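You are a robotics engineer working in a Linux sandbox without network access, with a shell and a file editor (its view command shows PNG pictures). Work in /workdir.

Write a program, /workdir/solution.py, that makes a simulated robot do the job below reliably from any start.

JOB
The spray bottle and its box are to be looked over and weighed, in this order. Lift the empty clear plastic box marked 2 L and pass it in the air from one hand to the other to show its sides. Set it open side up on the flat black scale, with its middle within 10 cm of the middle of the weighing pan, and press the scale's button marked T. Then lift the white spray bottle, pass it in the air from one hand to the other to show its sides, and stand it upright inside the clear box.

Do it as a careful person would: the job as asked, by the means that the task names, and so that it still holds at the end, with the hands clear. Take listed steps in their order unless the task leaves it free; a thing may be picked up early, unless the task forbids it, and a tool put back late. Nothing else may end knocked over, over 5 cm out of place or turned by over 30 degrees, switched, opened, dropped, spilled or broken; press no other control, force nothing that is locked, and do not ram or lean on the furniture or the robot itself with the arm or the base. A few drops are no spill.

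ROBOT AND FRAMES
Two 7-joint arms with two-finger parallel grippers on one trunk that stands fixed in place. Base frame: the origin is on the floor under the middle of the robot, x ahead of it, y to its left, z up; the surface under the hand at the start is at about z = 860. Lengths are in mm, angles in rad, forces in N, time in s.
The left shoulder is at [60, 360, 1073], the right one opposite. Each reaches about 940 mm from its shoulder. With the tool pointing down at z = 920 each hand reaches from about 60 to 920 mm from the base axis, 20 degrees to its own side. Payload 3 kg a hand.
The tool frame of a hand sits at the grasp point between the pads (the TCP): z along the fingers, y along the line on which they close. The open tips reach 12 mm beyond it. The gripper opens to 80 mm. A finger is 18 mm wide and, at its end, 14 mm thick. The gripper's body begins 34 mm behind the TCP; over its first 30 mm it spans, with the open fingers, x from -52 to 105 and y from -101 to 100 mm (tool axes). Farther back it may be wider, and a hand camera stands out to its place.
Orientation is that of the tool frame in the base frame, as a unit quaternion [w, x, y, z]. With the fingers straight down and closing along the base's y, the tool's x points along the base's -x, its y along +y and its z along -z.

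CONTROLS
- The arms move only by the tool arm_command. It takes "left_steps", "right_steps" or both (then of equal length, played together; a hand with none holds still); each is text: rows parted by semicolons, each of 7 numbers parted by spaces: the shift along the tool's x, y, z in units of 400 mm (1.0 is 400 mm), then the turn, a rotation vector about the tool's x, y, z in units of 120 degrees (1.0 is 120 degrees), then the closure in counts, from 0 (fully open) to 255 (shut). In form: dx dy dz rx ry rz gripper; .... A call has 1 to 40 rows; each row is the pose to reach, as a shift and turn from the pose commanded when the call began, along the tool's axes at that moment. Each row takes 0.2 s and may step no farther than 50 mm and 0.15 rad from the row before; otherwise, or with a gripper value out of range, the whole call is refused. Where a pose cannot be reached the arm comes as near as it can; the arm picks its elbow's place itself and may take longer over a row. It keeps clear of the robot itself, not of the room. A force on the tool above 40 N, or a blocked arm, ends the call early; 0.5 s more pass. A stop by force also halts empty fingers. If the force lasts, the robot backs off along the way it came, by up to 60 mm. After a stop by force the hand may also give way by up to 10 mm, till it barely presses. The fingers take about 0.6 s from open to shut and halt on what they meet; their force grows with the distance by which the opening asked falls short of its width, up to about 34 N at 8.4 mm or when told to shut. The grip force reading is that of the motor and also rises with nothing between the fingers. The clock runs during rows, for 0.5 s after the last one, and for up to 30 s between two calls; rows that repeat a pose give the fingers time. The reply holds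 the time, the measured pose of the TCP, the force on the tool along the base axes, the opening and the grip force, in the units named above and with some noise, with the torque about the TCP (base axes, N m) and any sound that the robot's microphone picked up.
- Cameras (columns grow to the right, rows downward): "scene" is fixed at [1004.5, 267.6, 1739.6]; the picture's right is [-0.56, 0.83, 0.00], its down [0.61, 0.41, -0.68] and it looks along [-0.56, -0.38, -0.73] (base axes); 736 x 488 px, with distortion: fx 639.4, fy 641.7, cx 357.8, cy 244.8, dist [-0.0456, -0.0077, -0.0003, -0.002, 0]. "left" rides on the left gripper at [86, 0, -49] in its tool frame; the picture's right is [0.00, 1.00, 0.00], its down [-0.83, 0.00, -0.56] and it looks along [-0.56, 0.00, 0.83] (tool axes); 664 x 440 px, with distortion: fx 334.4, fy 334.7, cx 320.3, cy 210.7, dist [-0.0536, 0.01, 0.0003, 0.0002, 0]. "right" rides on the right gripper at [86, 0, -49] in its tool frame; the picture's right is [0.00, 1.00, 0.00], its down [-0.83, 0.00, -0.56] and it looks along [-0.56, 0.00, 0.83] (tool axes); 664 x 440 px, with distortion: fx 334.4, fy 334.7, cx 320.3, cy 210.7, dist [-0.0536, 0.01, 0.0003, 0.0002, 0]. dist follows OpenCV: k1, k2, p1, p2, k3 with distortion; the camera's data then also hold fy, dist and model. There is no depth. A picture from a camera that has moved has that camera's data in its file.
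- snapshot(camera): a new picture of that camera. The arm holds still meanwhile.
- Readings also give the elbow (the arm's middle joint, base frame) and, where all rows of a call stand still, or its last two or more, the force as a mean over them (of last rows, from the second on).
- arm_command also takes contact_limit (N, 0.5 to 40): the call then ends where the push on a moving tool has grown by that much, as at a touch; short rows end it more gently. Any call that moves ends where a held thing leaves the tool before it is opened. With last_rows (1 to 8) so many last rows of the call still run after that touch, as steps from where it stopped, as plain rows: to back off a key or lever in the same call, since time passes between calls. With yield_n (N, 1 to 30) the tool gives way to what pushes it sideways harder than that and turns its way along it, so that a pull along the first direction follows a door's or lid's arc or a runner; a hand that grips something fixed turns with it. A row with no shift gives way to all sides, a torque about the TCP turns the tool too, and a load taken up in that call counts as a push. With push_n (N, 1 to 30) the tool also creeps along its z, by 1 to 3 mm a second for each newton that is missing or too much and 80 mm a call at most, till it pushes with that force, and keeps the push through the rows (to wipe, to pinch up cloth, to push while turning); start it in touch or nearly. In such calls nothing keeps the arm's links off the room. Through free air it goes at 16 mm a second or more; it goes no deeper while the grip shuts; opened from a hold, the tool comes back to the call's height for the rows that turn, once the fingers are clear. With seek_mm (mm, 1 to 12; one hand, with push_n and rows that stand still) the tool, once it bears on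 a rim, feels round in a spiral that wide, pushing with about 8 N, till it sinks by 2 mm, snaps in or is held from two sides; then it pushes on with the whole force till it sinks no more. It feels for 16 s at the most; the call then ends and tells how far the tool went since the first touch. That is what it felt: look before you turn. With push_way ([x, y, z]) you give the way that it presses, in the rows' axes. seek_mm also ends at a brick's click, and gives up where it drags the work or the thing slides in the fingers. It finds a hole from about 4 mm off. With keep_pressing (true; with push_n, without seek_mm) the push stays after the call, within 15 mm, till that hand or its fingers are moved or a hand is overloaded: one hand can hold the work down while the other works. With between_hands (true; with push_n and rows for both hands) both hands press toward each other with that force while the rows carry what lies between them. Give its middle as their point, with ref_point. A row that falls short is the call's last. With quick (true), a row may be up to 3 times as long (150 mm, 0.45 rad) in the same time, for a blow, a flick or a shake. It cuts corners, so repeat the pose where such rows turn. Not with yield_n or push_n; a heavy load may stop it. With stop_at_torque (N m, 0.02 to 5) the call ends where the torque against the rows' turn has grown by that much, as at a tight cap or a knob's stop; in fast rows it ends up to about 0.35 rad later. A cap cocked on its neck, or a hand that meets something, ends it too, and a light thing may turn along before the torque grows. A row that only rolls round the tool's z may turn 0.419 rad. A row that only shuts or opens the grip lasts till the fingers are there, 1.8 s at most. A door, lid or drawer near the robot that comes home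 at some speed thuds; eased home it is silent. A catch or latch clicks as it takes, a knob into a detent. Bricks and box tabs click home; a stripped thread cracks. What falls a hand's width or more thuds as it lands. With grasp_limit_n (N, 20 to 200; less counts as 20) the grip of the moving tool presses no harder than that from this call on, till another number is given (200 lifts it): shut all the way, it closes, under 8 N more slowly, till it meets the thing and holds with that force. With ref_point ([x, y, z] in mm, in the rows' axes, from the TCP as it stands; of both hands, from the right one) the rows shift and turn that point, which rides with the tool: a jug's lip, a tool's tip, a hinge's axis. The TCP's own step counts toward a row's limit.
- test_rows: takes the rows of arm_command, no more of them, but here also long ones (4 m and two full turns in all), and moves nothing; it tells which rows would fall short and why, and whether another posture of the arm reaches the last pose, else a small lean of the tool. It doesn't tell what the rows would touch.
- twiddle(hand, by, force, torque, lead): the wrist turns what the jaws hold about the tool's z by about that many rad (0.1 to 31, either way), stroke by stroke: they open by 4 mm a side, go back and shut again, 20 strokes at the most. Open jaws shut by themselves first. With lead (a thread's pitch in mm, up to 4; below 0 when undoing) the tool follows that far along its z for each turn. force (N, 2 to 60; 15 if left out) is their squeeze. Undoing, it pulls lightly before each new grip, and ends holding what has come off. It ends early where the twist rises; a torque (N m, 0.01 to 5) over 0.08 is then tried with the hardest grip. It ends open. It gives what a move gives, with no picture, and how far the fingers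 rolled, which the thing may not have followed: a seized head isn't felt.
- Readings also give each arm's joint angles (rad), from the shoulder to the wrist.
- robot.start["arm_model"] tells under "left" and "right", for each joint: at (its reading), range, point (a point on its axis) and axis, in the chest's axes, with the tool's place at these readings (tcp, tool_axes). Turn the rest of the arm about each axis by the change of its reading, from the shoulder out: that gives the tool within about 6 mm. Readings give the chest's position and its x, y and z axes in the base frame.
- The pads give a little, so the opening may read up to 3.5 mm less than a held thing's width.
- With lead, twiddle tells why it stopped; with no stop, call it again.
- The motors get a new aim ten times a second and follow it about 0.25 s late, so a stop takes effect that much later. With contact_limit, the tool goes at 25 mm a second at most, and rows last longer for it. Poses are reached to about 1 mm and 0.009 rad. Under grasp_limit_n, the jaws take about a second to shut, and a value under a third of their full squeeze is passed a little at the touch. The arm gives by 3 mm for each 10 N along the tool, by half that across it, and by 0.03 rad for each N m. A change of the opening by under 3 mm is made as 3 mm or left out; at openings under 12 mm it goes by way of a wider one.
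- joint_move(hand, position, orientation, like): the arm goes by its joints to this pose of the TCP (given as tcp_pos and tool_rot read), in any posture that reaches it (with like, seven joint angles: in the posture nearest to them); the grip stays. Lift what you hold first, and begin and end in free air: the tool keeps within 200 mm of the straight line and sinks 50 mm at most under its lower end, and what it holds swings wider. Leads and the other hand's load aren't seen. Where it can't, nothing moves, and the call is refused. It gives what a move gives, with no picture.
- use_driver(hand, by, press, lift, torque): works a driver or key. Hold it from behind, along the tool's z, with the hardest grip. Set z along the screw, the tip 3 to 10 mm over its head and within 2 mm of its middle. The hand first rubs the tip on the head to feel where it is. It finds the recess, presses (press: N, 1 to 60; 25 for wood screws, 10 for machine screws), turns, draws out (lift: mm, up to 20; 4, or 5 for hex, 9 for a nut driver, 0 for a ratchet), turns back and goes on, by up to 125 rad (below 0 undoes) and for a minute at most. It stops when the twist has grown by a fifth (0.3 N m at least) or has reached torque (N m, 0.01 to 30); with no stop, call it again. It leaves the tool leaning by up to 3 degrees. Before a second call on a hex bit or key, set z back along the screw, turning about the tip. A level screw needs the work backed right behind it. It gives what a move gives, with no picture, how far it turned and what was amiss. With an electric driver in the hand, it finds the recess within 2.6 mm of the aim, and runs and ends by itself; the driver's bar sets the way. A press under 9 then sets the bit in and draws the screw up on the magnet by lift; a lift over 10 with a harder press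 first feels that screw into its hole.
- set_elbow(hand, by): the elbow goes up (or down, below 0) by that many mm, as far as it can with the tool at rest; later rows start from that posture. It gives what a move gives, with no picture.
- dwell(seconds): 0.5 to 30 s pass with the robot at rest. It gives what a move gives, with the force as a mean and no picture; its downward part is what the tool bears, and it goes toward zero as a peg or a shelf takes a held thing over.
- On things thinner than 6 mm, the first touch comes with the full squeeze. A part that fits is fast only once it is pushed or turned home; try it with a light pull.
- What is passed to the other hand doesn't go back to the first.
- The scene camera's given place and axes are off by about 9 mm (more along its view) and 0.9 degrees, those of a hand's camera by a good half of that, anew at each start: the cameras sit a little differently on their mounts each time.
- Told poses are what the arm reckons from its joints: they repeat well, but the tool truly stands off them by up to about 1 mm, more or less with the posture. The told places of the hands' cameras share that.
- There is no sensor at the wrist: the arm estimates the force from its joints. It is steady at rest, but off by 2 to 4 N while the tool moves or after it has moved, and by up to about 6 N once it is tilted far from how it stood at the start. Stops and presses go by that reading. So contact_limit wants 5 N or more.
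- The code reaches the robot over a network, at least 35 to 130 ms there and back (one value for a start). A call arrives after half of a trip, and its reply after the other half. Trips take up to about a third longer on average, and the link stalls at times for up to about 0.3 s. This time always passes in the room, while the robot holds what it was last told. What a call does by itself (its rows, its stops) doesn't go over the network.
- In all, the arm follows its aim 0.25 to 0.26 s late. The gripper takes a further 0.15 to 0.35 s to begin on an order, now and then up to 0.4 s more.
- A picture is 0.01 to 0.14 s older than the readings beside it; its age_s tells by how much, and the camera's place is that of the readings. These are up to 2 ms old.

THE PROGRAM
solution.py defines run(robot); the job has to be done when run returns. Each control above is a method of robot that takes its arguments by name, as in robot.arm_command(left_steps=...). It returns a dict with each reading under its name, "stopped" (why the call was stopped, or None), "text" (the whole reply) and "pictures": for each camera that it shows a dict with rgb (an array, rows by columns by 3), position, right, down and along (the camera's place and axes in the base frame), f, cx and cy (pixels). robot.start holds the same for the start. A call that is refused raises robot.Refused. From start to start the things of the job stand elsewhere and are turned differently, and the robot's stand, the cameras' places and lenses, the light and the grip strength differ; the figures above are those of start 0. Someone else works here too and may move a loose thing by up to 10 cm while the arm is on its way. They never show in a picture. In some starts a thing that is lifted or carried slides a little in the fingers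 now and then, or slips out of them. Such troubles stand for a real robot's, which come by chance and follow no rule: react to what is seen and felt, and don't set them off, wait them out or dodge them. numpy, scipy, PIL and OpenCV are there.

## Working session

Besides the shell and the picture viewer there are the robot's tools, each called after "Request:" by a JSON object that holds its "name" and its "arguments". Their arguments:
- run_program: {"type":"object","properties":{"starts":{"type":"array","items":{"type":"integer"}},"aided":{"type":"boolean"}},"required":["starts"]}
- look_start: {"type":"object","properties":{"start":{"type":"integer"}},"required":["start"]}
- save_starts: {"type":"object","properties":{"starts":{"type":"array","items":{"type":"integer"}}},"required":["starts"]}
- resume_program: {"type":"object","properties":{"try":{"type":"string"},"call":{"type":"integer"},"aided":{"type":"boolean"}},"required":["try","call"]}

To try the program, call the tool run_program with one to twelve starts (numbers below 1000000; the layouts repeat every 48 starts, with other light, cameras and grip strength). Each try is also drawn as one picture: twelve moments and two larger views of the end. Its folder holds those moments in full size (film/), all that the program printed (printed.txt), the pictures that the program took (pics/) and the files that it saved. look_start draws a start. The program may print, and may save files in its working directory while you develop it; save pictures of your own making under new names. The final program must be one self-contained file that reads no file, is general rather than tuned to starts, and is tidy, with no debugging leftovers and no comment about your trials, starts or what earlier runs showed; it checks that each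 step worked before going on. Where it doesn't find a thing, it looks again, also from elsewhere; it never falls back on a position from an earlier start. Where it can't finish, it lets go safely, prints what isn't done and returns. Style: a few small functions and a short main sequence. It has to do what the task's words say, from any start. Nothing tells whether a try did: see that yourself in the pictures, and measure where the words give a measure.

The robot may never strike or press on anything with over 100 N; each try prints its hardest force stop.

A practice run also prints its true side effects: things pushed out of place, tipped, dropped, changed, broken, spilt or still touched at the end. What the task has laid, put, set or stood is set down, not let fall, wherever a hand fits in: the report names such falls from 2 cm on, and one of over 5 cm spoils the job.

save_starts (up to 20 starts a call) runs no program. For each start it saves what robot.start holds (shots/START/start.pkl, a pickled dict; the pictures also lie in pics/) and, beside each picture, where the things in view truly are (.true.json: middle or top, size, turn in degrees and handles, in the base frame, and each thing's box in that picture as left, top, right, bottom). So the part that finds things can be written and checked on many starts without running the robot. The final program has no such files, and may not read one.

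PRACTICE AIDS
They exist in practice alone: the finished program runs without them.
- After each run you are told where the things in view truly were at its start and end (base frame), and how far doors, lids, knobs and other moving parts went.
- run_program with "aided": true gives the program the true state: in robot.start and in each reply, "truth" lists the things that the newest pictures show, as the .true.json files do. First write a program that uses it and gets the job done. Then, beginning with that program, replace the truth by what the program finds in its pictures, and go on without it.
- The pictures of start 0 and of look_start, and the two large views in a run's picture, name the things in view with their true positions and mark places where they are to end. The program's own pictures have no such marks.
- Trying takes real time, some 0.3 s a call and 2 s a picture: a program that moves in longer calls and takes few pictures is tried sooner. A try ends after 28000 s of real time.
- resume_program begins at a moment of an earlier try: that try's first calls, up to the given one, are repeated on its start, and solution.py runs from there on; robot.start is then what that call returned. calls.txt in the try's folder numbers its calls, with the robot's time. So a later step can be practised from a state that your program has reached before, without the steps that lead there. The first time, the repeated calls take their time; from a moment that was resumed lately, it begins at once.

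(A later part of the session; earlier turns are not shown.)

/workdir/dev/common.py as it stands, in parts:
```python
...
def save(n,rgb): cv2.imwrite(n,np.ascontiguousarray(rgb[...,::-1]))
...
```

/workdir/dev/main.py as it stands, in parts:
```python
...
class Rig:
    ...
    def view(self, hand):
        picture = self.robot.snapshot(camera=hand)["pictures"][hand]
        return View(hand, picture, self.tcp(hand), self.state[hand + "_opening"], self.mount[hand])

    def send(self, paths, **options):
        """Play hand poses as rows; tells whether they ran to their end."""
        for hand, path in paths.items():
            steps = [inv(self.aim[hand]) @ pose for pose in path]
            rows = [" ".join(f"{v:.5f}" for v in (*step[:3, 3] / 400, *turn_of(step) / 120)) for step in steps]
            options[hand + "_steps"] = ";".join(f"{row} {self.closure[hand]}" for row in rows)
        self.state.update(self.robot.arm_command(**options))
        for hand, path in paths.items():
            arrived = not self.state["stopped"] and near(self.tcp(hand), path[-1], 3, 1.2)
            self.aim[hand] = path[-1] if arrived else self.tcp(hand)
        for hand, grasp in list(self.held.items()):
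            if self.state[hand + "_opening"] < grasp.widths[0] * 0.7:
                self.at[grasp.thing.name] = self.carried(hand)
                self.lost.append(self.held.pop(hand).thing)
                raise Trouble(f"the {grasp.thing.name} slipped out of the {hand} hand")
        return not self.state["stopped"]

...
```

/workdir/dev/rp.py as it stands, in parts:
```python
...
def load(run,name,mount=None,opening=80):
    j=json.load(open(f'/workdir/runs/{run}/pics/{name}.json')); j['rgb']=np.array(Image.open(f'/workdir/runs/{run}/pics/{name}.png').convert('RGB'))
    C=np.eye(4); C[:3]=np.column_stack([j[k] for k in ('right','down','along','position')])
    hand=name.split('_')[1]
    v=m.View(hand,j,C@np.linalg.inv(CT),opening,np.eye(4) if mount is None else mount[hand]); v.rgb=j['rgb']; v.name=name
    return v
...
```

View /workdir/runs/035_start214/film.png

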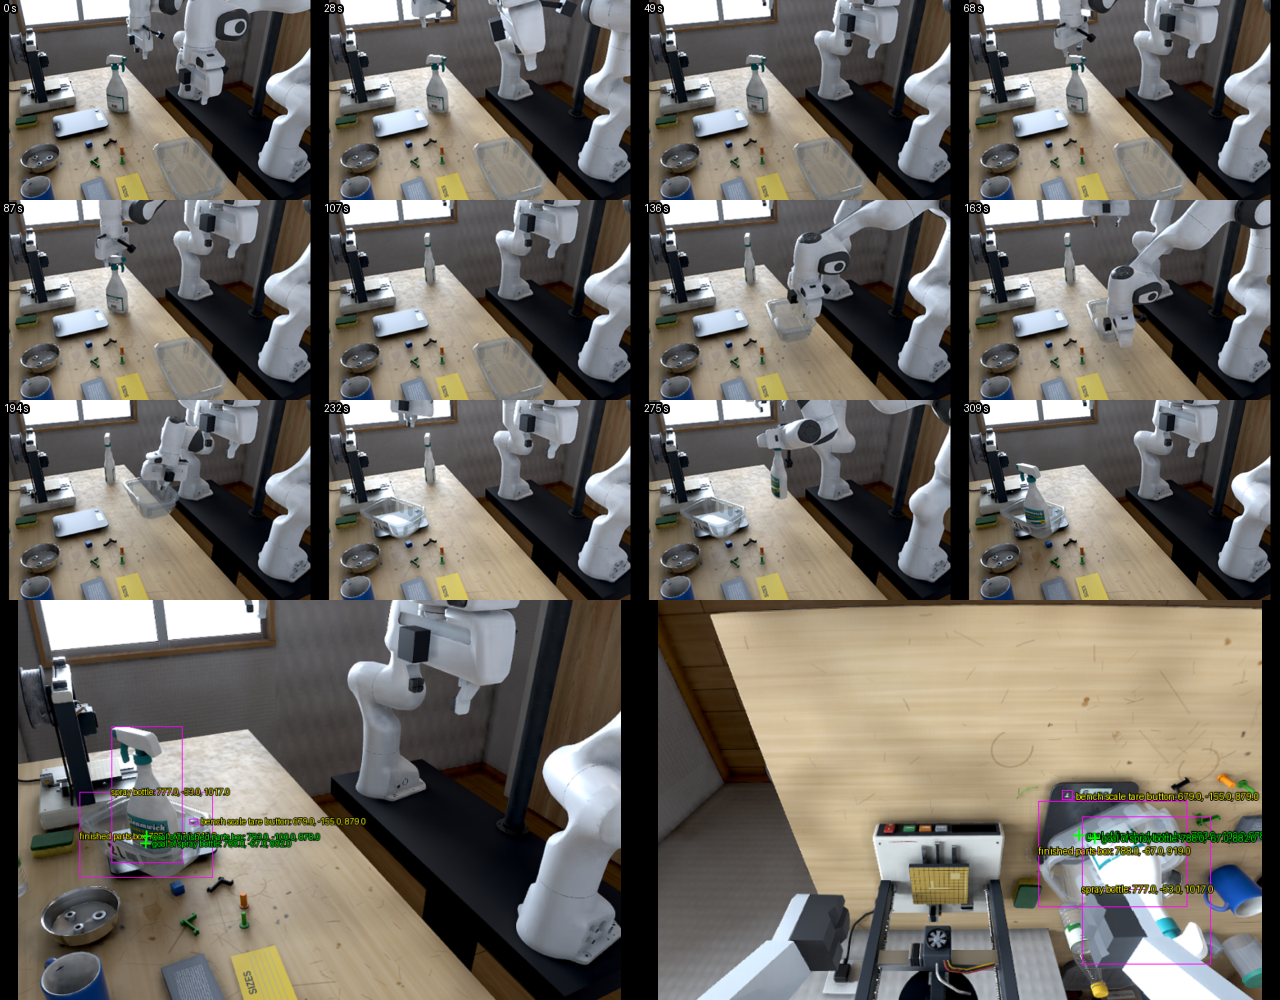

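View /workdir/out/a.png

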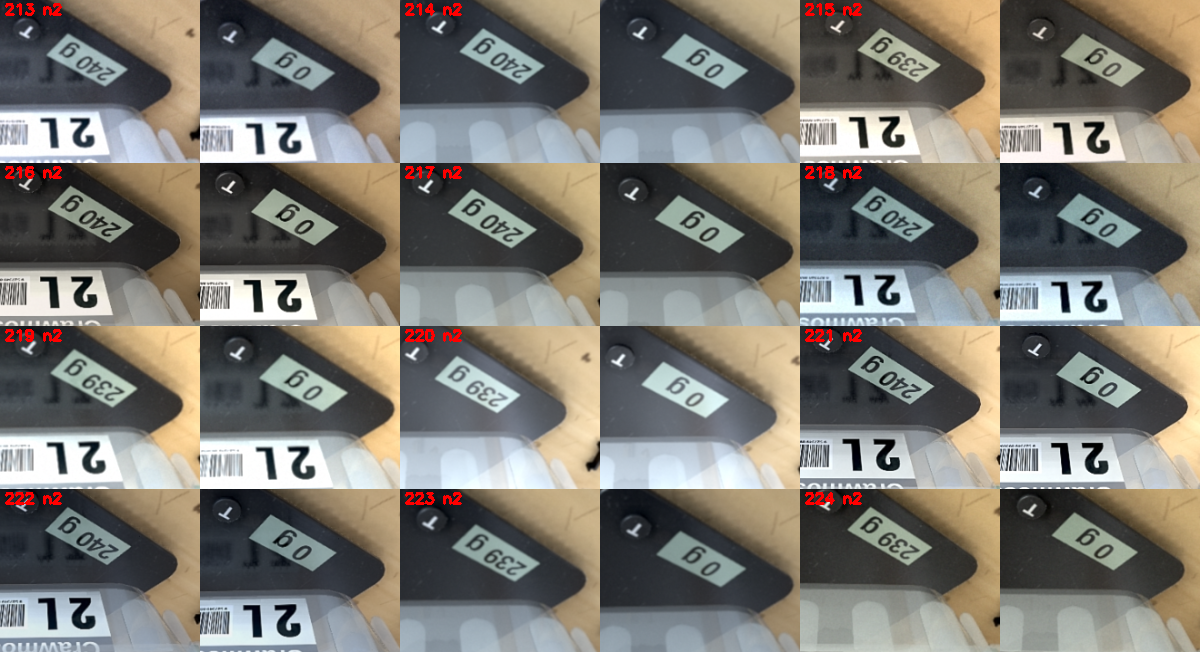

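Request:
{"name": "run_program", "arguments": {"starts": [225,226,227,228,229,230,231,232,233,234,235,236]}}

```text
start 225: the program ran to its end; ended at 221 s after 104 calls; force stops 0; side effects: none; picture: runs/036_start225/film.png
truly, at the start (base frame, mm): finished parts box middle [399.0, 329.0, 901.0], turned 102.0 degrees; bench scale pan top [733.0, -150.0, 878.0], turned -90.0 degrees; bench scale tare button middle [629.0, -205.0, 879.0], slid to -0.0 (shut 0.0, open 2.0); spray bottle middle [517.0, -198.0, 995.0], turned 171.0 degrees; tray top [399.0, 329.0, 864.0], turned 102.0 degrees; spray bottle trigger middle [554.0, -204.0, 1085.0], turned to -0.0 degrees (shut 0.0, open 20.0); index card middle [630.0, 285.0, 861.0], turned -94.0 degrees; printed peg middle [620.0, 155.0, 875.0], turned -90.0 degrees; filament scrap middle [633.0, -278.0, 861.0], turned -60.0 degrees; printed base plate middle [735.0, 265.0, 866.0], turned -86.0 degrees; thick printed peg middle [605.0, 105.0, 875.0], turned -90.0 degrees; print head middle [841.0, -452.0, 1080.0], slid to 90.0 (shut 0.0, open 100.0); printed hook middle [701.0, 121.0, 864.0], turned -65.0 degrees; bench scale middle [715.0, -150.0, 869.0], turned -90.0 degrees; index card middle [635.0, 435.0, 861.0], turned -87.0 degrees; printer file button middle [702.0, -444.0, 889.0], slid to -0.0 (shut 0.0, open 2.0)
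truly, at the end (base frame, mm): finished parts box middle [739.0, -119.0, 919.0], turned 126.0 degrees; bench scale pan top [733.0, -150.0, 878.0], turned -90.0 degrees; bench scale tare button middle [629.0, -205.0, 879.0], slid to -0.0 (shut 0.0, open 2.0); spray bottle middle [723.0, -105.0, 1017.0], turned 134.0 degrees; tray top [739.0, -119.0, 882.0], turned 126.0 degrees; spray bottle trigger middle [748.0, -131.0, 1107.0], turned to -0.0 degrees (shut 0.0, open 20.0)
truly, parts that move: bench scale tare button slides from 0 (shut) to 2 (open) mm: -0 at the start, -0 to 2 on the way, -0 at the end; spray bottle trigger turns from 0 (shut) to 20 (open) degrees: -0 at the start, -0 to -0 on the way, -0 at the end; print head slides from 0 (shut) to 100 (open) mm: 90 at the start, 90 to 90 on the way, 90 at the end; printer file button slides from 0 (shut) to 2 (open) mm: -0 at the start, -0 to -0 on the way, -0 at the end; printer heat button slides from 0 (shut) to 2 (open) mm: -0 at the start, -0 to -0 on the way, -0 at the end; printer spool turns from 0 (shut) to 360 (open) degrees: -0 at the start, -0 to -0 on the way, -0 at the end; print bed slides from -32 (shut) to 32 (open) mm: 0 at the start, 0 to 0 on the way, 0 at the end; printer print button slides from 0 (shut) to 2 (open) mm: -0 at the start, -0 to -0 on the way, -0 at the end
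Done: the bottle stands in the tared box on the scale.

start 226: the program ran to its end; ended at 252 s after 128 calls; force stops 0; side effects: spray is still touched; picture: runs/036_start226/film.png
truly, at the start (base frame, mm): finished parts box middle [472.0, 138.0, 901.0], turned -63.0 degrees; bench scale pan top [783.0, -150.0, 878.0], turned -90.0 degrees; bench scale tare button middle [679.0, -205.0, 879.0], slid to -0.0 (shut 0.0, open 2.0); spray bottle middle [425.0, -212.0, 995.0], turned -82.0 degrees; tray top [472.0, 138.0, 864.0], turned -63.0 degrees; spray bottle trigger middle [420.0, -175.0, 1085.0], turned to -0.0 degrees (shut 0.0, open 20.0); thick printed peg middle [655.0, 105.0, 875.0], turned -90.0 degrees; printed peg middle [670.0, 155.0, 875.0], turned -90.0 degrees; printed hook middle [681.0, 34.0, 864.0], turned -140.0 degrees; printed hook middle [751.0, 121.0, 864.0], turned -65.0 degrees; index card middle [680.0, 285.0, 861.0], turned -94.0 degrees; printed test cube middle [760.0, 15.0, 870.0], turned -75.0 degrees; printed base plate middle [785.0, 265.0, 866.0], turned -86.0 degrees; print head middle [891.0, -451.0, 1080.0], slid to 90.0 (shut 0.0, open 100.0); filament scrap middle [683.0, -278.0, 861.0], turned -60.0 degrees; printer file button middle [752.0, -444.0, 889.0], slid to -0.0 (shut 0.0, open 2.0)
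truly, at the end (base frame, mm): finished parts box middle [787.0, -116.0, 919.0], turned -54.0 degrees; bench scale pan top [783.0, -150.0, 878.0], turned -90.0 degrees; bench scale tare button middle [679.0, -205.0, 879.0], slid to -0.0 (shut 0.0, open 2.0); spray bottle middle [515.0, -562.0, 1037.0], turned 70.0 degrees; tray top [787.0, -116.0, 882.0], turned -54.0 degrees; spray bottle trigger middle [506.0, -591.0, 1130.0], turned to -0.0 degrees (shut 0.0, open 20.0); printer power switch middle [751.0, -548.0, 888.0], turned to -11.0 degrees (shut -11.0, open 11.0); printer print button middle [752.0, -508.0, 889.0], slid to -0.0 (shut 0.0, open 2.0); printer heat button middle [752.0, -476.0, 889.0], slid to -0.0 (shut 0.0, open 2.0); printer file button middle [752.0, -444.0, 889.0], slid to -0.0 (shut 0.0, open 2.0); print head middle [891.0, -451.0, 1080.0], slid to 90.0 (shut 0.0, open 100.0)
truly, parts that move: bench scale tare button slides from 0 (shut) to 2 (open) mm: -0 at the start, -0 to 2 on the way, -0 at the end; spray bottle trigger turns from 0 (shut) to 20 (open) degrees: -0 at the start, -0 to -0 on the way, -0 at the end; print head slides from 0 (shut) to 100 (open) mm: 90 at the start, 90 to 90 on the way, 90 at the end; printer file button slides from 0 (shut) to 2 (open) mm: -0 at the start, -0 to -0 on the way, -0 at the end; printer heat button slides from 0 (shut) to 2 (open) mm: -0 at the start, -0 to -0 on the way, -0 at the end; printer print button slides from 0 (shut) to 2 (open) mm: -0 at the start, -0 to -0 on the way, -0 at the end; printer spool turns from 0 (shut) to 360 (open) degrees: -0 at the start, -0 to -0 on the way, -0 at the end; printer power switch turns from -11 (shut) to 11 (open) degrees: -11 at the start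, -11 to -11 on the way, -11 at the end
Trouble while trying to pass the bottle from the right hand to the left: the bottle hangs askew in the right hand
Trouble while trying to pass the bottle from the right hand to the left: something is in the way under the bottle
Trouble while trying to pass the bottle from the right hand to the left: something is in the way under the bottle
Trouble while trying to pass the bottle from the right hand to the left: something is in the way under the bottle
Trouble while trying to pass the bottle from the right hand to the left: something is in the way under the bottle
Trouble while trying to pass the bottle from the right hand to the left: something is in the way under the bottle
Trouble while trying to pass the bottle from the right hand to the left: something is in the way under the bottle
Trouble while trying to pass the bottle from the right hand to the left: something is in the way under the bottle
Could not clear the hands: something is in the way under the bottle
Not done: pass the bottle from the right hand to the left; stand the bottle in the box; see the bottle upright in the box, with the hands clear

start 227: the program ran to its end; ended at 276 s after 133 calls; force stops 0; side effects: none; picture: runs/036_start227/film.png
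truly, at the start (base frame, mm): finished parts box middle [569.0, 344.0, 901.0], turned 88.0 degrees; bench scale pan top [833.0, -100.0, 878.0], turned -90.0 degrees; bench scale tare button middle [729.0, -155.0, 879.0], slid to -0.0 (shut 0.0, open 2.0); spray bottle middle [603.0, -73.0, 995.0], turned 160.0 degrees; tray top [569.0, 344.0, 864.0], turned 88.0 degrees; spray bottle trigger middle [638.0, -86.0, 1085.0], turned to -0.0 degrees (shut 0.0, open 20.0); filament scrap middle [733.0, -228.0, 861.0], turned -60.0 degrees; bench scale middle [815.0, -100.0, 869.0], turned -90.0 degrees; index card middle [730.0, 335.0, 861.0], turned -94.0 degrees; index card middle [735.0, 485.0, 861.0], turned -87.0 degrees; printed peg middle [720.0, 205.0, 875.0], turned -90.0 degrees; printed hook middle [731.0, 84.0, 864.0], turned -140.0 degrees; thick printed peg middle [705.0, 155.0, 875.0], turned -90.0 degrees; print head middle [941.0, -402.0, 1080.0], slid to 90.0 (shut 0.0, open 100.0); printed test cube middle [810.0, 65.0, 870.0], turned -75.0 degrees; printed base plate middle [835.0, 315.0, 866.0], turned -86.0 degrees
truly, at the end (base frame, mm): finished parts box middle [841.0, -66.0, 919.0], turned 125.0 degrees; bench scale pan top [833.0, -100.0, 878.0], turned -90.0 degrees; bench scale tare button middle [729.0, -155.0, 879.0], slid to -0.0 (shut 0.0, open 2.0); spray bottle middle [832.0, -49.0, 1017.0], turned 134.0 degrees; tray top [841.0, -66.0, 882.0], turned 125.0 degrees
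truly, parts that move: bench scale tare button slides from 0 (shut) to 2 (open) mm: -0 at the start, -0 to 2 on the way, -0 at the end; spray bottle trigger turns from 0 (shut) to 20 (open) degrees: -0 at the start, -0 to -0 on the way, -0 at the end; print head slides from 0 (shut) to 100 (open) mm: 90 at the start, 90 to 90 on the way, 90 at the end; printer file button slides from 0 (shut) to 2 (open) mm: -0 at the start, -0 to -0 on the way, -0 at the end; printer heat button slides from 0 (shut) to 2 (open) mm: -0 at the start, -0 to -0 on the way, -0 at the end; printer power switch turns from -11 (shut) to 11 (open) degrees: -11 at the start, -11 to -11 on the way, -11 at the end; printer print button slides from 0 (shut) to 2 (open) mm: -0 at the start, -0 to -0 on the way, -0 at the end; print bed slides from -32 (shut) to 32 (open) mm: 0 at the start, 0 to 0 on the way, 0 at the end
Trouble while trying to pass the bottle from the right hand to the left: the bottle slipped out of the right hand
Done: the bottle stands in the tared box on the scale.

start 228: the program ran to its end; ended at 223 s after 105 calls; force stops 0; side effects: none; picture: runs/036_start228/film.png
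truly, at the start (base frame, mm): finished parts box middle [500.0, 170.0, 901.0], turned -98.0 degrees; bench scale pan top [833.0, -200.0, 878.0], turned -90.0 degrees; bench scale tare button middle [729.0, -255.0, 879.0], slid to -0.0 (shut 0.0, open 2.0); spray bottle middle [464.0, -159.0, 995.0], turned -112.0 degrees; tray top [500.0, 170.0, 864.0], turned -98.0 degrees; spray bottle trigger middle [477.0, -125.0, 1085.0], turned to -0.0 degrees (shut 0.0, open 20.0); index card middle [730.0, 235.0, 861.0], turned -94.0 degrees; printed peg middle [720.0, 105.0, 875.0], turned -90.0 degrees; thick printed peg middle [705.0, 55.0, 875.0], turned -90.0 degrees; index card middle [735.0, 385.0, 861.0], turned -87.0 degrees; filament scrap middle [733.0, -328.0, 861.0], turned -60.0 degrees; printed base plate middle [835.0, 215.0, 866.0], turned -86.0 degrees; printed hook middle [801.0, 71.0, 864.0], turned -65.0 degrees; printed hook middle [731.0, -16.0, 864.0], turned -140.0 degrees; index card middle [840.0, 380.0, 861.0], turned -97.0 degrees; bench scale middle [815.0, -200.0, 869.0], turned -90.0 degrees
truly, at the end (base frame, mm): finished parts box middle [838.0, -167.0, 919.0], turned -54.0 degrees; bench scale pan top [833.0, -200.0, 878.0], turned -90.0 degrees; bench scale tare button middle [729.0, -255.0, 879.0], slid to -0.0 (shut 0.0, open 2.0); spray bottle middle [827.0, -153.0, 1017.0], turned 134.0 degrees; tray top [838.0, -167.0, 882.0], turned -54.0 degrees
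truly, parts that move: bench scale tare button slides from 0 (shut) to 2 (open) mm: -0 at the start, -0 to 2 on the way, -0 at the end; spray bottle trigger turns from 0 (shut) to 20 (open) degrees: -0 at the start, -0 to -0 on the way, -0 at the end; print head slides from 0 (shut) to 100 (open) mm: 90 at the start, 90 to 90 on the way, 90 at the end; print bed slides from -32 (shut) to 32 (open) mm: 0 at the start, 0 to 0 on the way, 0 at the end; printer carriage slides from -55 (shut) to 30 (open) mm: 0 at the start, 0 to 0 on the way, 0 at the end; printer power switch turns from -11 (shut) to 11 (open) degrees: -11 at the start, -11 to -11 on the way, -11 at the end; printer file button slides from 0 (shut) to 2 (open) mm: -0 at the start, -0 to -0 on the way, -0 at the end; printer heat button slides from 0 (shut) to 2 (open) mm: -0 at the start, -0 to -0 on the way, -0 at the end
Done: the bottle stands in the tared box on the scale.

start 229: the program ran to its end; ended at 232 s after 108 calls; force stops 0; side effects: none; picture: runs/036_start229/film.png
truly, at the start (base frame, mm): finished parts box middle [494.0, 48.0, 901.0], turned 99.0 degrees; bench scale pan top [783.0, -200.0, 878.0], turned -90.0 degrees; bench scale tare button middle [679.0, -255.0, 879.0], slid to -0.0 (shut 0.0, open 2.0); spray bottle middle [433.0, -239.0, 995.0], turned -71.0 degrees; tray top [494.0, 48.0, 864.0], turned 99.0 degrees; spray bottle trigger middle [421.0, -204.0, 1085.0], turned to -0.0 degrees (shut 0.0, open 20.0); filament scrap middle [683.0, -328.0, 861.0], turned -60.0 degrees; thick printed peg middle [655.0, 55.0, 875.0], turned -90.0 degrees; printed peg middle [670.0, 105.0, 875.0], turned -90.0 degrees
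truly, at the end (base frame, mm): finished parts box middle [789.0, -168.0, 919.0], turned 126.0 degrees; bench scale pan top [783.0, -200.0, 878.0], turned -90.0 degrees; bench scale tare button middle [679.0, -255.0, 879.0], slid to -0.0 (shut 0.0, open 2.0); spray bottle middle [777.0, -153.0, 1017.0], turned 134.0 degrees; tray top [789.0, -168.0, 882.0], turned 126.0 degrees
truly, parts that move: bench scale tare button slides from 0 (shut) to 2 (open) mm: -0 at the start, -0 to 2 on the way, -0 at the end; spray bottle trigger turns from 0 (shut) to 20 (open) degrees: -0 at the start, -0 to -0 on the way, -0 at the end; print head slides from 0 (shut) to 100 (open) mm: 90 at the start, 90 to 90 on the way, 90 at the end; printer spool turns from 0 (shut) to 360 (open) degrees: -0 at the start, -0 to -0 on the way, -0 at the end; printer power switch turns from -11 (shut) to 11 (open) degrees: -11 at the start, -11 to -11 on the way, -11 at the end; printer print button slides from 0 (shut) to 2 (open) mm: -0 at the start, -0 to -0 on the way, -0 at the end; printer heat button slides from 0 (shut) to 2 (open) mm: -0 at the start, -0 to -0 on the way, -0 at the end; printer file button slides from 0 (shut) to 2 (open) mm: -0 at the start, -0 to -0 on the way, -0 at the end
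Done: the bottle stands in the tared box on the scale.

start 230: the program ran to its end; ended at 222 s after 105 calls; force stops 0; side effects: none; picture: runs/036_start230/film.png
truly, at the start (base frame, mm): finished parts box middle [533.0, 133.0, 901.0], turned 92.0 degrees; bench scale pan top [783.0, -150.0, 878.0], turned -90.0 degrees; bench scale tare button middle [679.0, -205.0, 879.0], slid to -0.0 (shut 0.0, open 2.0); spray bottle middle [438.0, -109.0, 995.0], turned -61.0 degrees; tray top [533.0, 133.0, 864.0], turned 92.0 degrees; spray bottle trigger middle [420.0, -77.0, 1085.0], turned to -0.0 degrees (shut 0.0, open 20.0); thick printed peg middle [655.0, 105.0, 875.0], turned -90.0 degrees; printed peg middle [670.0, 155.0, 875.0], turned -90.0 degrees; filament scrap middle [683.0, -278.0, 861.0], turned -60.0 degrees; printer file button middle [752.0, -444.0, 889.0], slid to -0.0 (shut 0.0, open 2.0); print head middle [891.0, -451.0, 1080.0], slid to 90.0 (shut 0.0, open 100.0); printer heat button middle [752.0, -476.0, 889.0], slid to -0.0 (shut 0.0, open 2.0); printed hook middle [681.0, 34.0, 864.0], turned -140.0 degrees; printed hook middle [751.0, 121.0, 864.0], turned -65.0 degrees; index card middle [680.0, 285.0, 861.0], turned -94.0 degrees; printer print button middle [752.0, -508.0, 889.0], slid to -0.0 (shut 0.0, open 2.0)
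truly, at the end (base frame, mm): finished parts box middle [791.0, -118.0, 919.0], turned 125.0 degrees; bench scale pan top [783.0, -150.0, 878.0], turned -90.0 degrees; bench scale tare button middle [679.0, -205.0, 879.0], slid to -0.0 (shut 0.0, open 2.0); spray bottle middle [782.0, -103.0, 1017.0], turned 133.0 degrees; tray top [791.0, -118.0, 882.0], turned 125.0 degrees
truly, parts that move: bench scale tare button slides from 0 (shut) to 2 (open) mm: -0 at the start, -0 to 2 on the way, -0 at the end; spray bottle trigger turns from 0 (shut) to 20 (open) degrees: -0 at the start, -0 to -0 on the way, -0 at the end; printer file button slides from 0 (shut) to 2 (open) mm: -0 at the start, -0 to -0 on the way, -0 at the end; print head slides from 0 (shut) to 100 (open) mm: 90 at the start, 90 to 90 on the way, 90 at the end; printer heat button slides from 0 (shut) to 2 (open) mm: -0 at the start, -0 to -0 on the way, -0 at the end; printer print button slides from 0 (shut) to 2 (open) mm: -0 at the start, -0 to -0 on the way, -0 at the end; printer power switch turns from -11 (shut) to 11 (open) degrees: -11 at the start, -11 to -11 on the way, -11 at the end; print bed slides from -32 (shut) to 32 (open) mm: 0 at the start, 0 to 0 on the way, 0 at the end
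Done: the bottle stands in the tared box on the scale.

start 231: the program ran to its end; ended at 224 s after 105 calls; force stops 0; side effects: none; picture: runs/036_start231/film.png
truly, at the start (base frame, mm): finished parts box middle [538.0, 108.0, 901.0], turned 6.0 degrees; bench scale pan top [833.0, -150.0, 878.0], turned -90.0 degrees; bench scale tare button middle [729.0, -205.0, 879.0], slid to -0.0 (shut 0.0, open 2.0); spray bottle middle [595.0, -170.0, 995.0], turned 144.0 degrees; tray top [538.0, 108.0, 864.0], turned 6.0 degrees; spray bottle trigger middle [625.0, -191.0, 1085.0], turned to -0.0 degrees (shut 0.0, open 20.0); thick printed peg middle [705.0, 105.0, 875.0], turned -90.0 degrees; printed peg middle [720.0, 155.0, 875.0], turned -90.0 degrees; printed hook middle [731.0, 34.0, 864.0], turned -140.0 degrees; index card middle [730.0, 285.0, 861.0], turned -94.0 degrees; printed hook middle [801.0, 121.0, 864.0], turned -65.0 degrees; printed test cube middle [810.0, 15.0, 870.0], turned -75.0 degrees; printed base plate middle [835.0, 265.0, 866.0], turned -86.0 degrees; filament scrap middle [733.0, -278.0, 861.0], turned -60.0 degrees
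truly, at the end (base frame, mm): finished parts box middle [838.0, -116.0, 919.0], turned 126.0 degrees; bench scale pan top [833.0, -150.0, 878.0], turned -90.0 degrees; bench scale tare button middle [729.0, -205.0, 879.0], slid to -0.0 (shut 0.0, open 2.0); spray bottle middle [828.0, -100.0, 1017.0], turned 134.0 degrees; tray top [838.0, -116.0, 882.0], turned 126.0 degrees
truly, parts that move: bench scale tare button slides from 0 (shut) to 2 (open) mm: -0 at the start, -0 to 2 on the way, -0 at the end; spray bottle trigger turns from 0 (shut) to 20 (open) degrees: -0 at the start, -0 to -0 on the way, -0 at the end; print bed slides from -32 (shut) to 32 (open) mm: 0 at the start, 0 to 0 on the way, 0 at the end; printer carriage slides from -55 (shut) to 30 (open) mm: 0 at the start, 0 to 0 on the way, 0 at the end; printer power switch turns from -11 (shut) to 11 (open) degrees: -11 at the start, -11 to -11 on the way, -11 at the end; print head slides from 0 (shut) to 100 (open) mm: 90 at the start, 90 to 90 on the way, 90 at the end; printer print button slides from 0 (shut) to 2 (open) mm: -0 at the start, -0 to -0 on the way, -0 at the end; printer heat button slides from 0 (shut) to 2 (open) mm: -0 at the start, -0 to -0 on the way, -0 at the end
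Done: the bottle stands in the tared box on the scale.

start 232: the program ran to its end; ended at 254 s after 121 calls; force stops 0; side effects: none; picture: runs/036_start232/film.png
truly, at the start (base frame, mm): finished parts box middle [425.0, 220.0, 901.0], turned -85.0 degrees; bench scale pan top [733.0, -100.0, 878.0], turned -90.0 degrees; bench scale tare button middle [629.0, -155.0, 879.0], slid to -0.0 (shut 0.0, open 2.0); spray bottle middle [470.0, -171.0, 995.0], turned 88.0 degrees; tray top [425.0, 220.0, 864.0], turned -85.0 degrees; spray bottle trigger middle [469.0, -207.0, 1085.0], turned to -0.0 degrees (shut 0.0, open 20.0); printed peg middle [620.0, 205.0, 875.0], turned -90.0 degrees; index card middle [630.0, 335.0, 861.0], turned -94.0 degrees; thick printed peg middle [605.0, 155.0, 875.0], turned -90.0 degrees; filament scrap middle [633.0, -228.0, 861.0], turned -60.0 degrees; print head middle [841.0, -402.0, 1080.0], slid to 90.0 (shut 0.0, open 100.0); printed base plate middle [735.0, 315.0, 866.0], turned -86.0 degrees; bench scale middle [715.0, -100.0, 869.0], turned -90.0 degrees; printed hook middle [701.0, 171.0, 864.0], turned -65.0 degrees; index card middle [635.0, 485.0, 861.0], turned -87.0 degrees; printed hook middle [631.0, 84.0, 864.0], turned -140.0 degrees
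truly, at the end (base frame, mm): finished parts box middle [738.0, -66.0, 919.0], turned -54.0 degrees; bench scale tare button middle [629.0, -155.0, 879.0], slid to -0.0 (shut 0.0, open 2.0); spray bottle middle [728.0, -50.0, 1017.0], turned 134.0 degrees; tray top [738.0, -66.0, 882.0], turned -54.0 degrees
truly, parts that move: bench scale tare button slides from 0 (shut) to 2 (open) mm: -0 at the start, -0 to 2 on the way, -0 at the end; spray bottle trigger turns from 0 (shut) to 20 (open) degrees: -0 at the start, -0 to -0 on the way, -0 at the end; print head slides from 0 (shut) to 100 (open) mm: 90 at the start, 90 to 90 on the way, 90 at the end; printer file button slides from 0 (shut) to 2 (open) mm: -0 at the start, -0 to -0 on the way, -0 at the end; printer heat button slides from 0 (shut) to 2 (open) mm: -0 at the start, -0 to -0 on the way, -0 at the end; printer spool turns from 0 (shut) to 360 (open) degrees: -0 at the start, -0 to -0 on the way, -0 at the end; printer print button slides from 0 (shut) to 2 (open) mm: -0 at the start, -0 to -0 on the way, -0 at the end; print bed slides from -32 (shut) to 32 (open) mm: 0 at the start, 0 to 0 on the way, 0 at the end
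Trouble while trying to pass the box from the left hand to the right: the box has tipped in the left hand
Done: the bottle stands in the tared box on the scale.

start 233: the program ran to its end; ended at 225 s after 109 calls; force stops 0; side effects: none; picture: runs/036_start233/film.png
truly, at the start (base frame, mm): finished parts box middle [510.0, 115.0, 901.0], turned -80.0 degrees; bench scale pan top [783.0, -150.0, 878.0], turned -90.0 degrees; bench scale tare button middle [679.0, -205.0, 879.0], slid to -0.0 (shut 0.0, open 2.0); spray bottle middle [574.0, -307.0, 995.0], turned 121.0 degrees; tray top [510.0, 115.0, 864.0], turned -80.0 degrees; spray bottle trigger middle [593.0, -338.0, 1085.0], turned to -0.0 degrees (shut 0.0, open 20.0); thick printed peg middle [655.0, 105.0, 875.0], turned -90.0 degrees; printed peg middle [670.0, 155.0, 875.0], turned -90.0 degrees; print head middle [891.0, -451.0, 1080.0], slid to 90.0 (shut 0.0, open 100.0); filament scrap middle [683.0, -278.0, 861.0], turned -60.0 degrees; printed hook middle [681.0, 34.0, 864.0], turned -140.0 degrees; printer file button middle [752.0, -444.0, 889.0], slid to -0.0 (shut 0.0, open 2.0); printed hook middle [751.0, 121.0, 864.0], turned -65.0 degrees; printer spool middle [958.0, -450.0, 1138.0], turned to -0.0 degrees (shut 0.0, open 360.0); index card middle [680.0, 285.0, 861.0], turned -94.0 degrees; printer heat button middle [752.0, -476.0, 889.0], slid to -0.0 (shut 0.0, open 2.0)
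truly, at the end (base frame, mm): finished parts box middle [789.0, -119.0, 919.0], turned -56.0 degrees; bench scale pan top [783.0, -150.0, 878.0], turned -90.0 degrees; bench scale tare button middle [679.0, -205.0, 879.0], slid to -0.0 (shut 0.0, open 2.0); spray bottle middle [777.0, -104.0, 1017.0], turned 133.0 degrees; tray top [789.0, -119.0, 882.0], turned -56.0 degrees
truly, parts that move: bench scale tare button slides from 0 (shut) to 2 (open) mm: -0 at the start, -0 to 2 on the way, -0 at the end; spray bottle trigger turns from 0 (shut) to 20 (open) degrees: -0 at the start, -0 to -0 on the way, -0 at the end; print head slides from 0 (shut) to 100 (open) mm: 90 at the start, 90 to 90 on the way, 90 at the end; printer file button slides from 0 (shut) to 2 (open) mm: -0 at the start, -0 to -0 on the way, -0 at the end; printer spool turns from 0 (shut) to 360 (open) degrees: -0 at the start, -0 to -0 on the way, -0 at the end; printer heat button slides from 0 (shut) to 2 (open) mm: -0 at the start, -0 to -0 on the way, -0 at the end; printer print button slides from 0 (shut) to 2 (open) mm: -0 at the start, -0 to -0 on the way, -0 at the end; print bed slides from -32 (shut) to 32 (open) mm: 0 at the start, 0 to 0 on the way, 0 at the end
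Done: the bottle stands in the tared box on the scale.

start 234: the program ran to its end; ended at 252 s after 118 calls; force stops 0; side effects: none; picture: runs/036_start234/film.png
truly, at the start (base frame, mm): finished parts box middle [537.0, 294.0, 901.0], turned 156.0 degrees; bench scale pan top [833.0, -200.0, 878.0], turned -90.0 degrees; bench scale tare button middle [729.0, -255.0, 879.0], slid to -0.0 (shut 0.0, open 2.0); spray bottle middle [588.0, 80.0, 995.0], turned -133.0 degrees; tray top [537.0, 294.0, 864.0], turned 156.0 degrees; spray bottle trigger middle [613.0, 107.0, 1085.0], turned to -0.0 degrees (shut 0.0, open 20.0); printed hook middle [731.0, -16.0, 864.0], turned -140.0 degrees; thick printed peg middle [705.0, 55.0, 875.0], turned -90.0 degrees; index card middle [730.0, 235.0, 861.0], turned -94.0 degrees; printed peg middle [720.0, 105.0, 875.0], turned -90.0 degrees; bench scale middle [815.0, -200.0, 869.0], turned -90.0 degrees; filament scrap middle [733.0, -328.0, 861.0], turned -60.0 degrees; printed test cube middle [810.0, -35.0, 870.0], turned -75.0 degrees; index card middle [735.0, 385.0, 861.0], turned -87.0 degrees; printed base plate middle [835.0, 215.0, 866.0], turned -86.0 degrees; printed hook middle [801.0, 71.0, 864.0], turned -65.0 degrees
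truly, at the end (base frame, mm): finished parts box middle [839.0, -166.0, 919.0], turned 126.0 degrees; bench scale pan top [833.0, -200.0, 878.0], turned -90.0 degrees; bench scale tare button middle [729.0, -255.0, 879.0], slid to -0.0 (shut 0.0, open 2.0); spray bottle middle [829.0, -151.0, 1017.0], turned 134.0 degrees; tray top [839.0, -166.0, 882.0], turned 126.0 degrees
truly, parts that move: bench scale tare button slides from 0 (shut) to 2 (open) mm: -0 at the start, -0 to 2 on the way, -0 at the end; spray bottle trigger turns from 0 (shut) to 20 (open) degrees: -0 at the start, -0 to -0 on the way, -0 at the end; print head slides from 0 (shut) to 100 (open) mm: 90 at the start, 90 to 90 on the way, 90 at the end; printer power switch turns from -11 (shut) to 11 (open) degrees: -11 at the start, -11 to -11 on the way, -11 at the end; print bed slides from -32 (shut) to 32 (open) mm: 0 at the start, 0 to 0 on the way, 0 at the end; printer carriage slides from -55 (shut) to 30 (open) mm: 0 at the start, 0 to 0 on the way, 0 at the end; printer spool turns from 0 (shut) to 360 (open) degrees: -0 at the start, -0 to -0 on the way, -0 at the end; printer file button slides from 0 (shut) to 2 (open) mm: -0 at the start, -0 to -0 on the way, -0 at the end
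Done: the bottle stands in the tared box on the scale.

start 235: the program ran to its end; ended at 236 s after 109 calls; force stops 0; side effects: none; picture: runs/036_start235/film.png
truly, at the start (base frame, mm): finished parts box middle [447.0, 189.0, 901.0], turned -86.0 degrees; bench scale pan top [733.0, -200.0, 878.0], turned -90.0 degrees; bench scale tare button middle [629.0, -255.0, 879.0], slid to -0.0 (shut 0.0, open 2.0); spray bottle middle [420.0, -129.0, 995.0], turned -128.0 degrees; tray top [447.0, 189.0, 864.0], turned -86.0 degrees; spray bottle trigger middle [443.0, -100.0, 1085.0], turned to -0.0 degrees (shut 0.0, open 20.0); filament scrap middle [633.0, -328.0, 861.0], turned -60.0 degrees; bench scale middle [715.0, -200.0, 869.0], turned -90.0 degrees; printed peg middle [620.0, 105.0, 875.0], turned -90.0 degrees; printed hook middle [631.0, -16.0, 864.0], turned -140.0 degrees; thick printed peg middle [605.0, 55.0, 875.0], turned -90.0 degrees; printed test cube middle [710.0, -35.0, 870.0], turned -75.0 degrees; index card middle [630.0, 235.0, 861.0], turned -94.0 degrees; filament scrap middle [809.0, -302.0, 861.0], turned 20.0 degrees; print head middle [841.0, -502.0, 1080.0], slid to 90.0 (shut 0.0, open 100.0); printer file button middle [702.0, -494.0, 889.0], slid to -0.0 (shut 0.0, open 2.0)
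truly, at the end (base frame, mm): finished parts box middle [739.0, -169.0, 919.0], turned -55.0 degrees; bench scale pan top [733.0, -200.0, 878.0], turned -90.0 degrees; bench scale tare button middle [629.0, -255.0, 879.0], slid to -0.0 (shut 0.0, open 2.0); spray bottle middle [729.0, -155.0, 1017.0], turned 133.0 degrees; tray top [739.0, -169.0, 882.0], turned -55.0 degrees; spray bottle trigger middle [754.0, -181.0, 1107.0], turned to -0.0 degrees (shut 0.0, open 20.0)
truly, parts that move: bench scale tare button slides from 0 (shut) to 2 (open) mm: -0 at the start, -0 to 2 on the way, -0 at the end; spray bottle trigger turns from 0 (shut) to 20 (open) degrees: -0 at the start, -0 to -0 on the way, -0 at the end; print head slides from 0 (shut) to 100 (open) mm: 90 at the start, 90 to 90 on the way, 90 at the end; printer file button slides from 0 (shut) to 2 (open) mm: -0 at the start, -0 to -0 on the way, -0 at the end; printer heat button slides from 0 (shut) to 2 (open) mm: -0 at the start, -0 to -0 on the way, -0 at the end; print bed slides from -32 (shut) to 32 (open) mm: 0 at the start, 0 to 0 on the way, 0 at the end; printer spool turns from 0 (shut) to 360 (open) degrees: -0 at the start, -0 to -0 on the way, -0 at the end; printer power switch turns from -11 (shut) to 11 (open) degrees: -11 at the start, -11 to -11 on the way, -11 at the end
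Done: the bottle stands in the tared box on the scale.

start 236: the program ran to its end; ended at 221 s after 103 calls; force stops 0; side effects: none; picture: runs/036_start236/film.png
truly, at the start (base frame, mm): finished parts box middle [506.0, 124.0, 901.0], turned 76.0 degrees; bench scale pan top [783.0, -150.0, 878.0], turned -90.0 degrees; bench scale tare button middle [679.0, -205.0, 879.0], slid to -0.0 (shut 0.0, open 2.0); spray bottle middle [547.0, -181.0, 995.0], turned 119.0 degrees; tray top [506.0, 124.0, 864.0], turned 76.0 degrees; spray bottle trigger middle [565.0, -213.0, 1085.0], turned to -0.0 degrees (shut 0.0, open 20.0); printed peg middle [670.0, 155.0, 875.0], turned -90.0 degrees; thick printed peg middle [655.0, 105.0, 875.0], turned -90.0 degrees; index card middle [680.0, 285.0, 861.0], turned -94.0 degrees; printed hook middle [681.0, 34.0, 864.0], turned -140.0 degrees; printed hook middle [751.0, 121.0, 864.0], turned -65.0 degrees; printed base plate middle [785.0, 265.0, 866.0], turned -86.0 degrees; printed test cube middle [760.0, 15.0, 870.0], turned -75.0 degrees; filament scrap middle [683.0, -278.0, 861.0], turned -60.0 degrees; index card middle [685.0, 435.0, 861.0], turned -87.0 degrees; bench scale middle [765.0, -150.0, 869.0], turned -90.0 degrees
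truly, at the end (base frame, mm): finished parts box middle [787.0, -118.0, 919.0], turned 126.0 degrees; bench scale pan top [783.0, -150.0, 878.0], turned -90.0 degrees; bench scale tare button middle [679.0, -205.0, 879.0], slid to -0.0 (shut 0.0, open 2.0); spray bottle middle [775.0, -103.0, 1017.0], turned 134.0 degrees; tray top [787.0, -118.0, 882.0], turned 126.0 degrees
truly, parts that move: bench scale tare button slides from 0 (shut) to 2 (open) mm: -0 at the start, -0 to 2 on the way, -0 at the end; spray bottle trigger turns from 0 (shut) to 20 (open) degrees: -0 at the start, -0 to -0 on the way, -0 at the end; print head slides from 0 (shut) to 100 (open) mm: 90 at the start, 90 to 90 on the way, 90 at the end; printer spool turns from 0 (shut) to 360 (open) degrees: -0 at the start, -0 to -0 on the way, -0 at the end; printer power switch turns from -11 (shut) to 11 (open) degrees: -11 at the start, -11 to -11 on the way, -11 at the end; print bed slides from -32 (shut) to 32 (open) mm: 0 at the start, 0 to 0 on the way, 0 at the end; printer carriage slides from -55 (shut) to 30 (open) mm: 0 at the start, 0 to 0 on the way, 0 at the end; printer print button slides from 0 (shut) to 2 (open) mm: -0 at the start, -0 to -0 on the way, -0 at the end
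Done: the bottle stands in the tared box on the scale.
```

```bash
cd /workdir
ls runs/036_start226/pics | grep png | tr '\n' ' '; echo; sed -n 72,128p runs/036_start226/calls.txt | tr '\n' ';' | sed 's/arm_command/A/g; s/snapshot/S/g'; echo; cat dev/rp.py; ls runs/036_start226/film
```

```text
000_left.png 000_right.png 000_scene.png 004_left.png 005_right.png 007_left.png 008_right.png 011_left.png 012_right.png 014_left.png 015_right.png 018_right.png 020_right.png 022_right.png 036_right.png 040_right.png 043_right.png 045_right.png 056_right.png 068_left.png 070_left.png 075_left.png 079_right.png 084_right.png 089_right.png 092_right.png 094_right.png 104_left.png 106_left.png 108_left.png 
72 151.3 s S;73 153.2 s A;74 153.3 s S;75 156.4 s A;76 158.4 s A;77 160.6 s A;78 165.4 s A;79 167.4 s A;80 169.0 s A;81 172.2 s A;82 172.3 s S;83 174.3 s A;84 174.4 s S;85 176.2 s A;86 176.3 s S;87 179.6 s A;88 181.2 s A;89 186.0 s A;90 188.4 s A;91 190.1 s A;92 191.4 s A;93 193.4 s A;94 195.2 s A;95 196.9 s A;96 198.1 s A;97 200.2 s A;98 202.0 s A;99 203.6 s A;100 204.9 s A;101 206.9 s A;102 208.5 s A;103 210.1 s A;104 211.9 s A;105 213.5 s A;106 214.8 s A;107 216.8 s A;108 218.7 s A;109 220.3 s A;110 222.1 s A;111 223.8 s A;112 225.1 s A;113 227.1 s A;114 228.7 s A;115 230.3 s A;116 232.1 s A;117 233.8 s A;118 235.1 s A;119 237.1 s A;120 238.7 s A;121 240.5 s A;122 242.1 s A;123 243.4 s A;124 245.4 s A;125 247.3 s A;126 248.9 s A;127 250.3 s A;128 252.3 s A;
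"""Rebuild views from the pictures of a clean run."""
import sys, json, glob, os; sys.path.insert(0,'/workdir/dev')
import numpy as np, cv2, main as m
from PIL import Image
from common import sheet, save
from lg import outline
def cam_in_tool():
    j=json.load(open('/workdir/start0/pics/000_left.json'))
    C=np.eye(4); C[:3]=np.column_stack([j[k] for k in ('right','down','along','position')])
    T=m.tool((516.8,142.9,1229.9))
    return np.linalg.inv(T)@C
CT=cam_in_tool()
def load(run,name,mount=None,opening=80):
    j=json.load(open(f'/workdir/runs/{run}/pics/{name}.json')); j['rgb']=np.array(Image.open(f'/workdir/runs/{run}/pics/{name}.png').convert('RGB'))
    C=np.eye(4); C[:3]=np.column_stack([j[k] for k in ('right','down','along','position')])
    hand=name.split('_')[1]
    v=m.View(hand,j,C@np.linalg.inv(CT),opening,np.eye(4) if mount is None else mount[hand]); v.rgb=j['rgb']; v.name=name
    return v
def names(run):
    return [os.path.basename(f)[:-4] for f in sorted(glob.glob(f'/workdir/runs/{run}/pics/*.png')) if not os.path.basename(f).startswith('000')]
def mounts(run):
    import pickle
    f=f'/workdir/out/mount_{run}.pkl'
    if os.path.exists(f): return pickle.load(open(f,'rb'))
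    mt=m.calibrate([load(run,n) for n in names(run)[:8]]); pickle.dump(mt,open(f,'wb')); return mt
00_0s.png
01_26s.png
02_40s.png
03_58s.png
04_77s.png
05_93s.png
06_117s.png
07_135s.png
08_161s.png
09_197s.png
10_220s.png
11_252s.png
```

View /workdir/runs/036_start226/film.png

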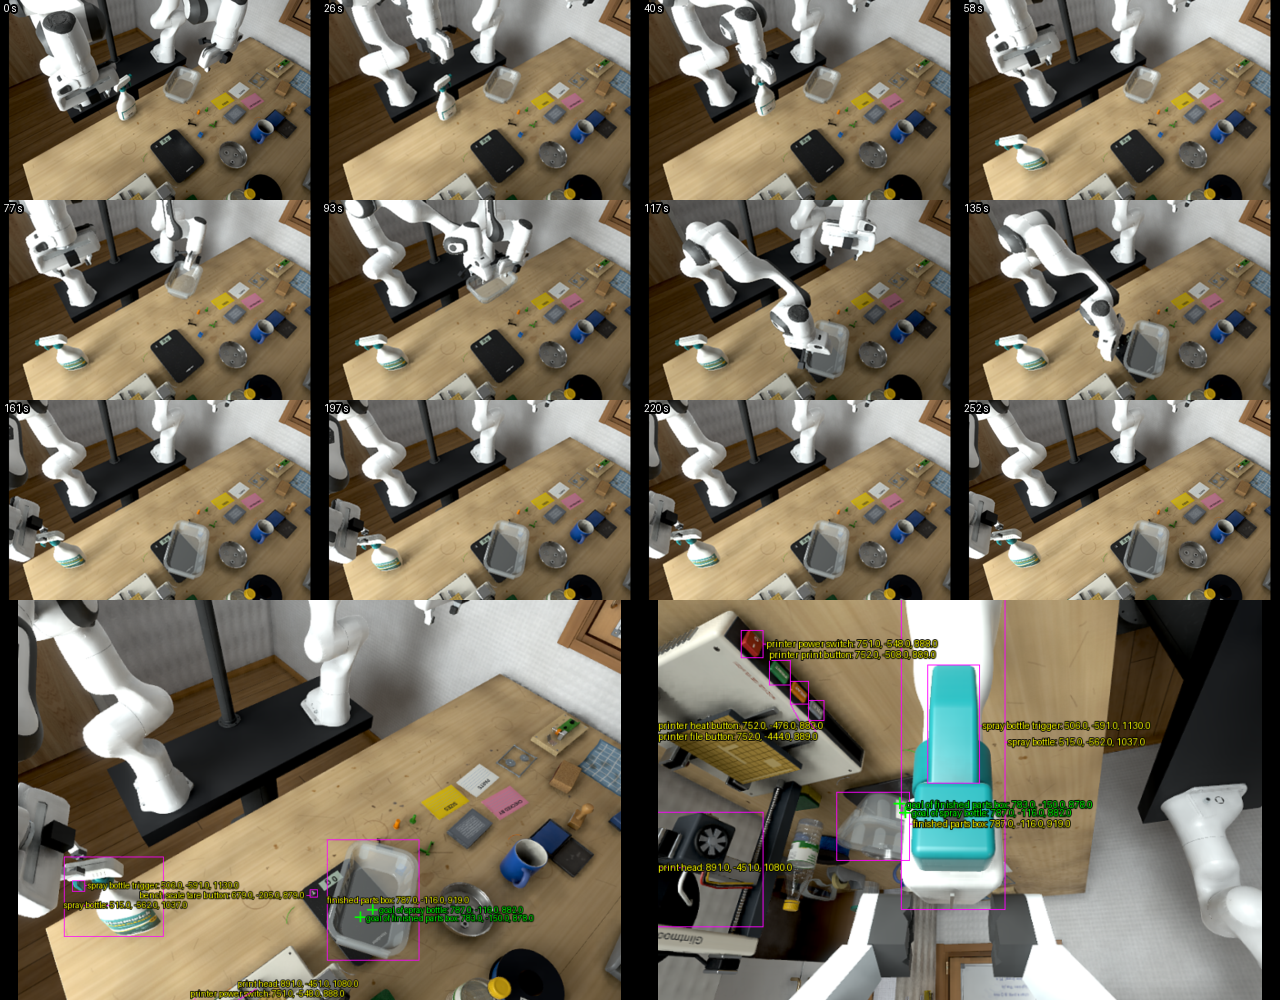

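```bash
cd /workdir; cat > dev/t30.py <<'E'
import sys; sys.path.insert(0,'/workdir/dev')
from rp import *
run='036_start226'
for n in ('094_right','104_left','106_left','108_left'):
    print(n, json.load(open(f'/workdir/runs/{run}/pics/{n}.json')).keys())
ims=[np.array(Image.open(f'/workdir/runs/{run}/pics/{n}.png').convert('RGB')) for n in ('104_left','106_left','108_left')]
ims=[cv2.resize(i[:330,180:480],None,fx=1.4,fy=1.4,interpolation=cv2.INTER_CUBIC) for i in ims]
Image.fromarray(np.hstack(ims)).save('/workdir/out/a.png')
E
python3 dev/t30.py
```

```text
094_right dict_keys(['position', 'right', 'down', 'along', 'f', 'cx', 'cy', 'fy', 'dist', 'model', 'age_s'])
104_left dict_keys(['position', 'right', 'down', 'along', 'f', 'cx', 'cy', 'fy', 'dist', 'model', 'age_s'])
106_left dict_keys(['position', 'right', 'down', 'along', 'f', 'cx', 'cy', 'fy', 'dist', 'model', 'age_s'])
108_left dict_keys(['position', 'right', 'down', 'along', 'f', 'cx', 'cy', 'fy', 'dist', 'model', 'age_s'])
```

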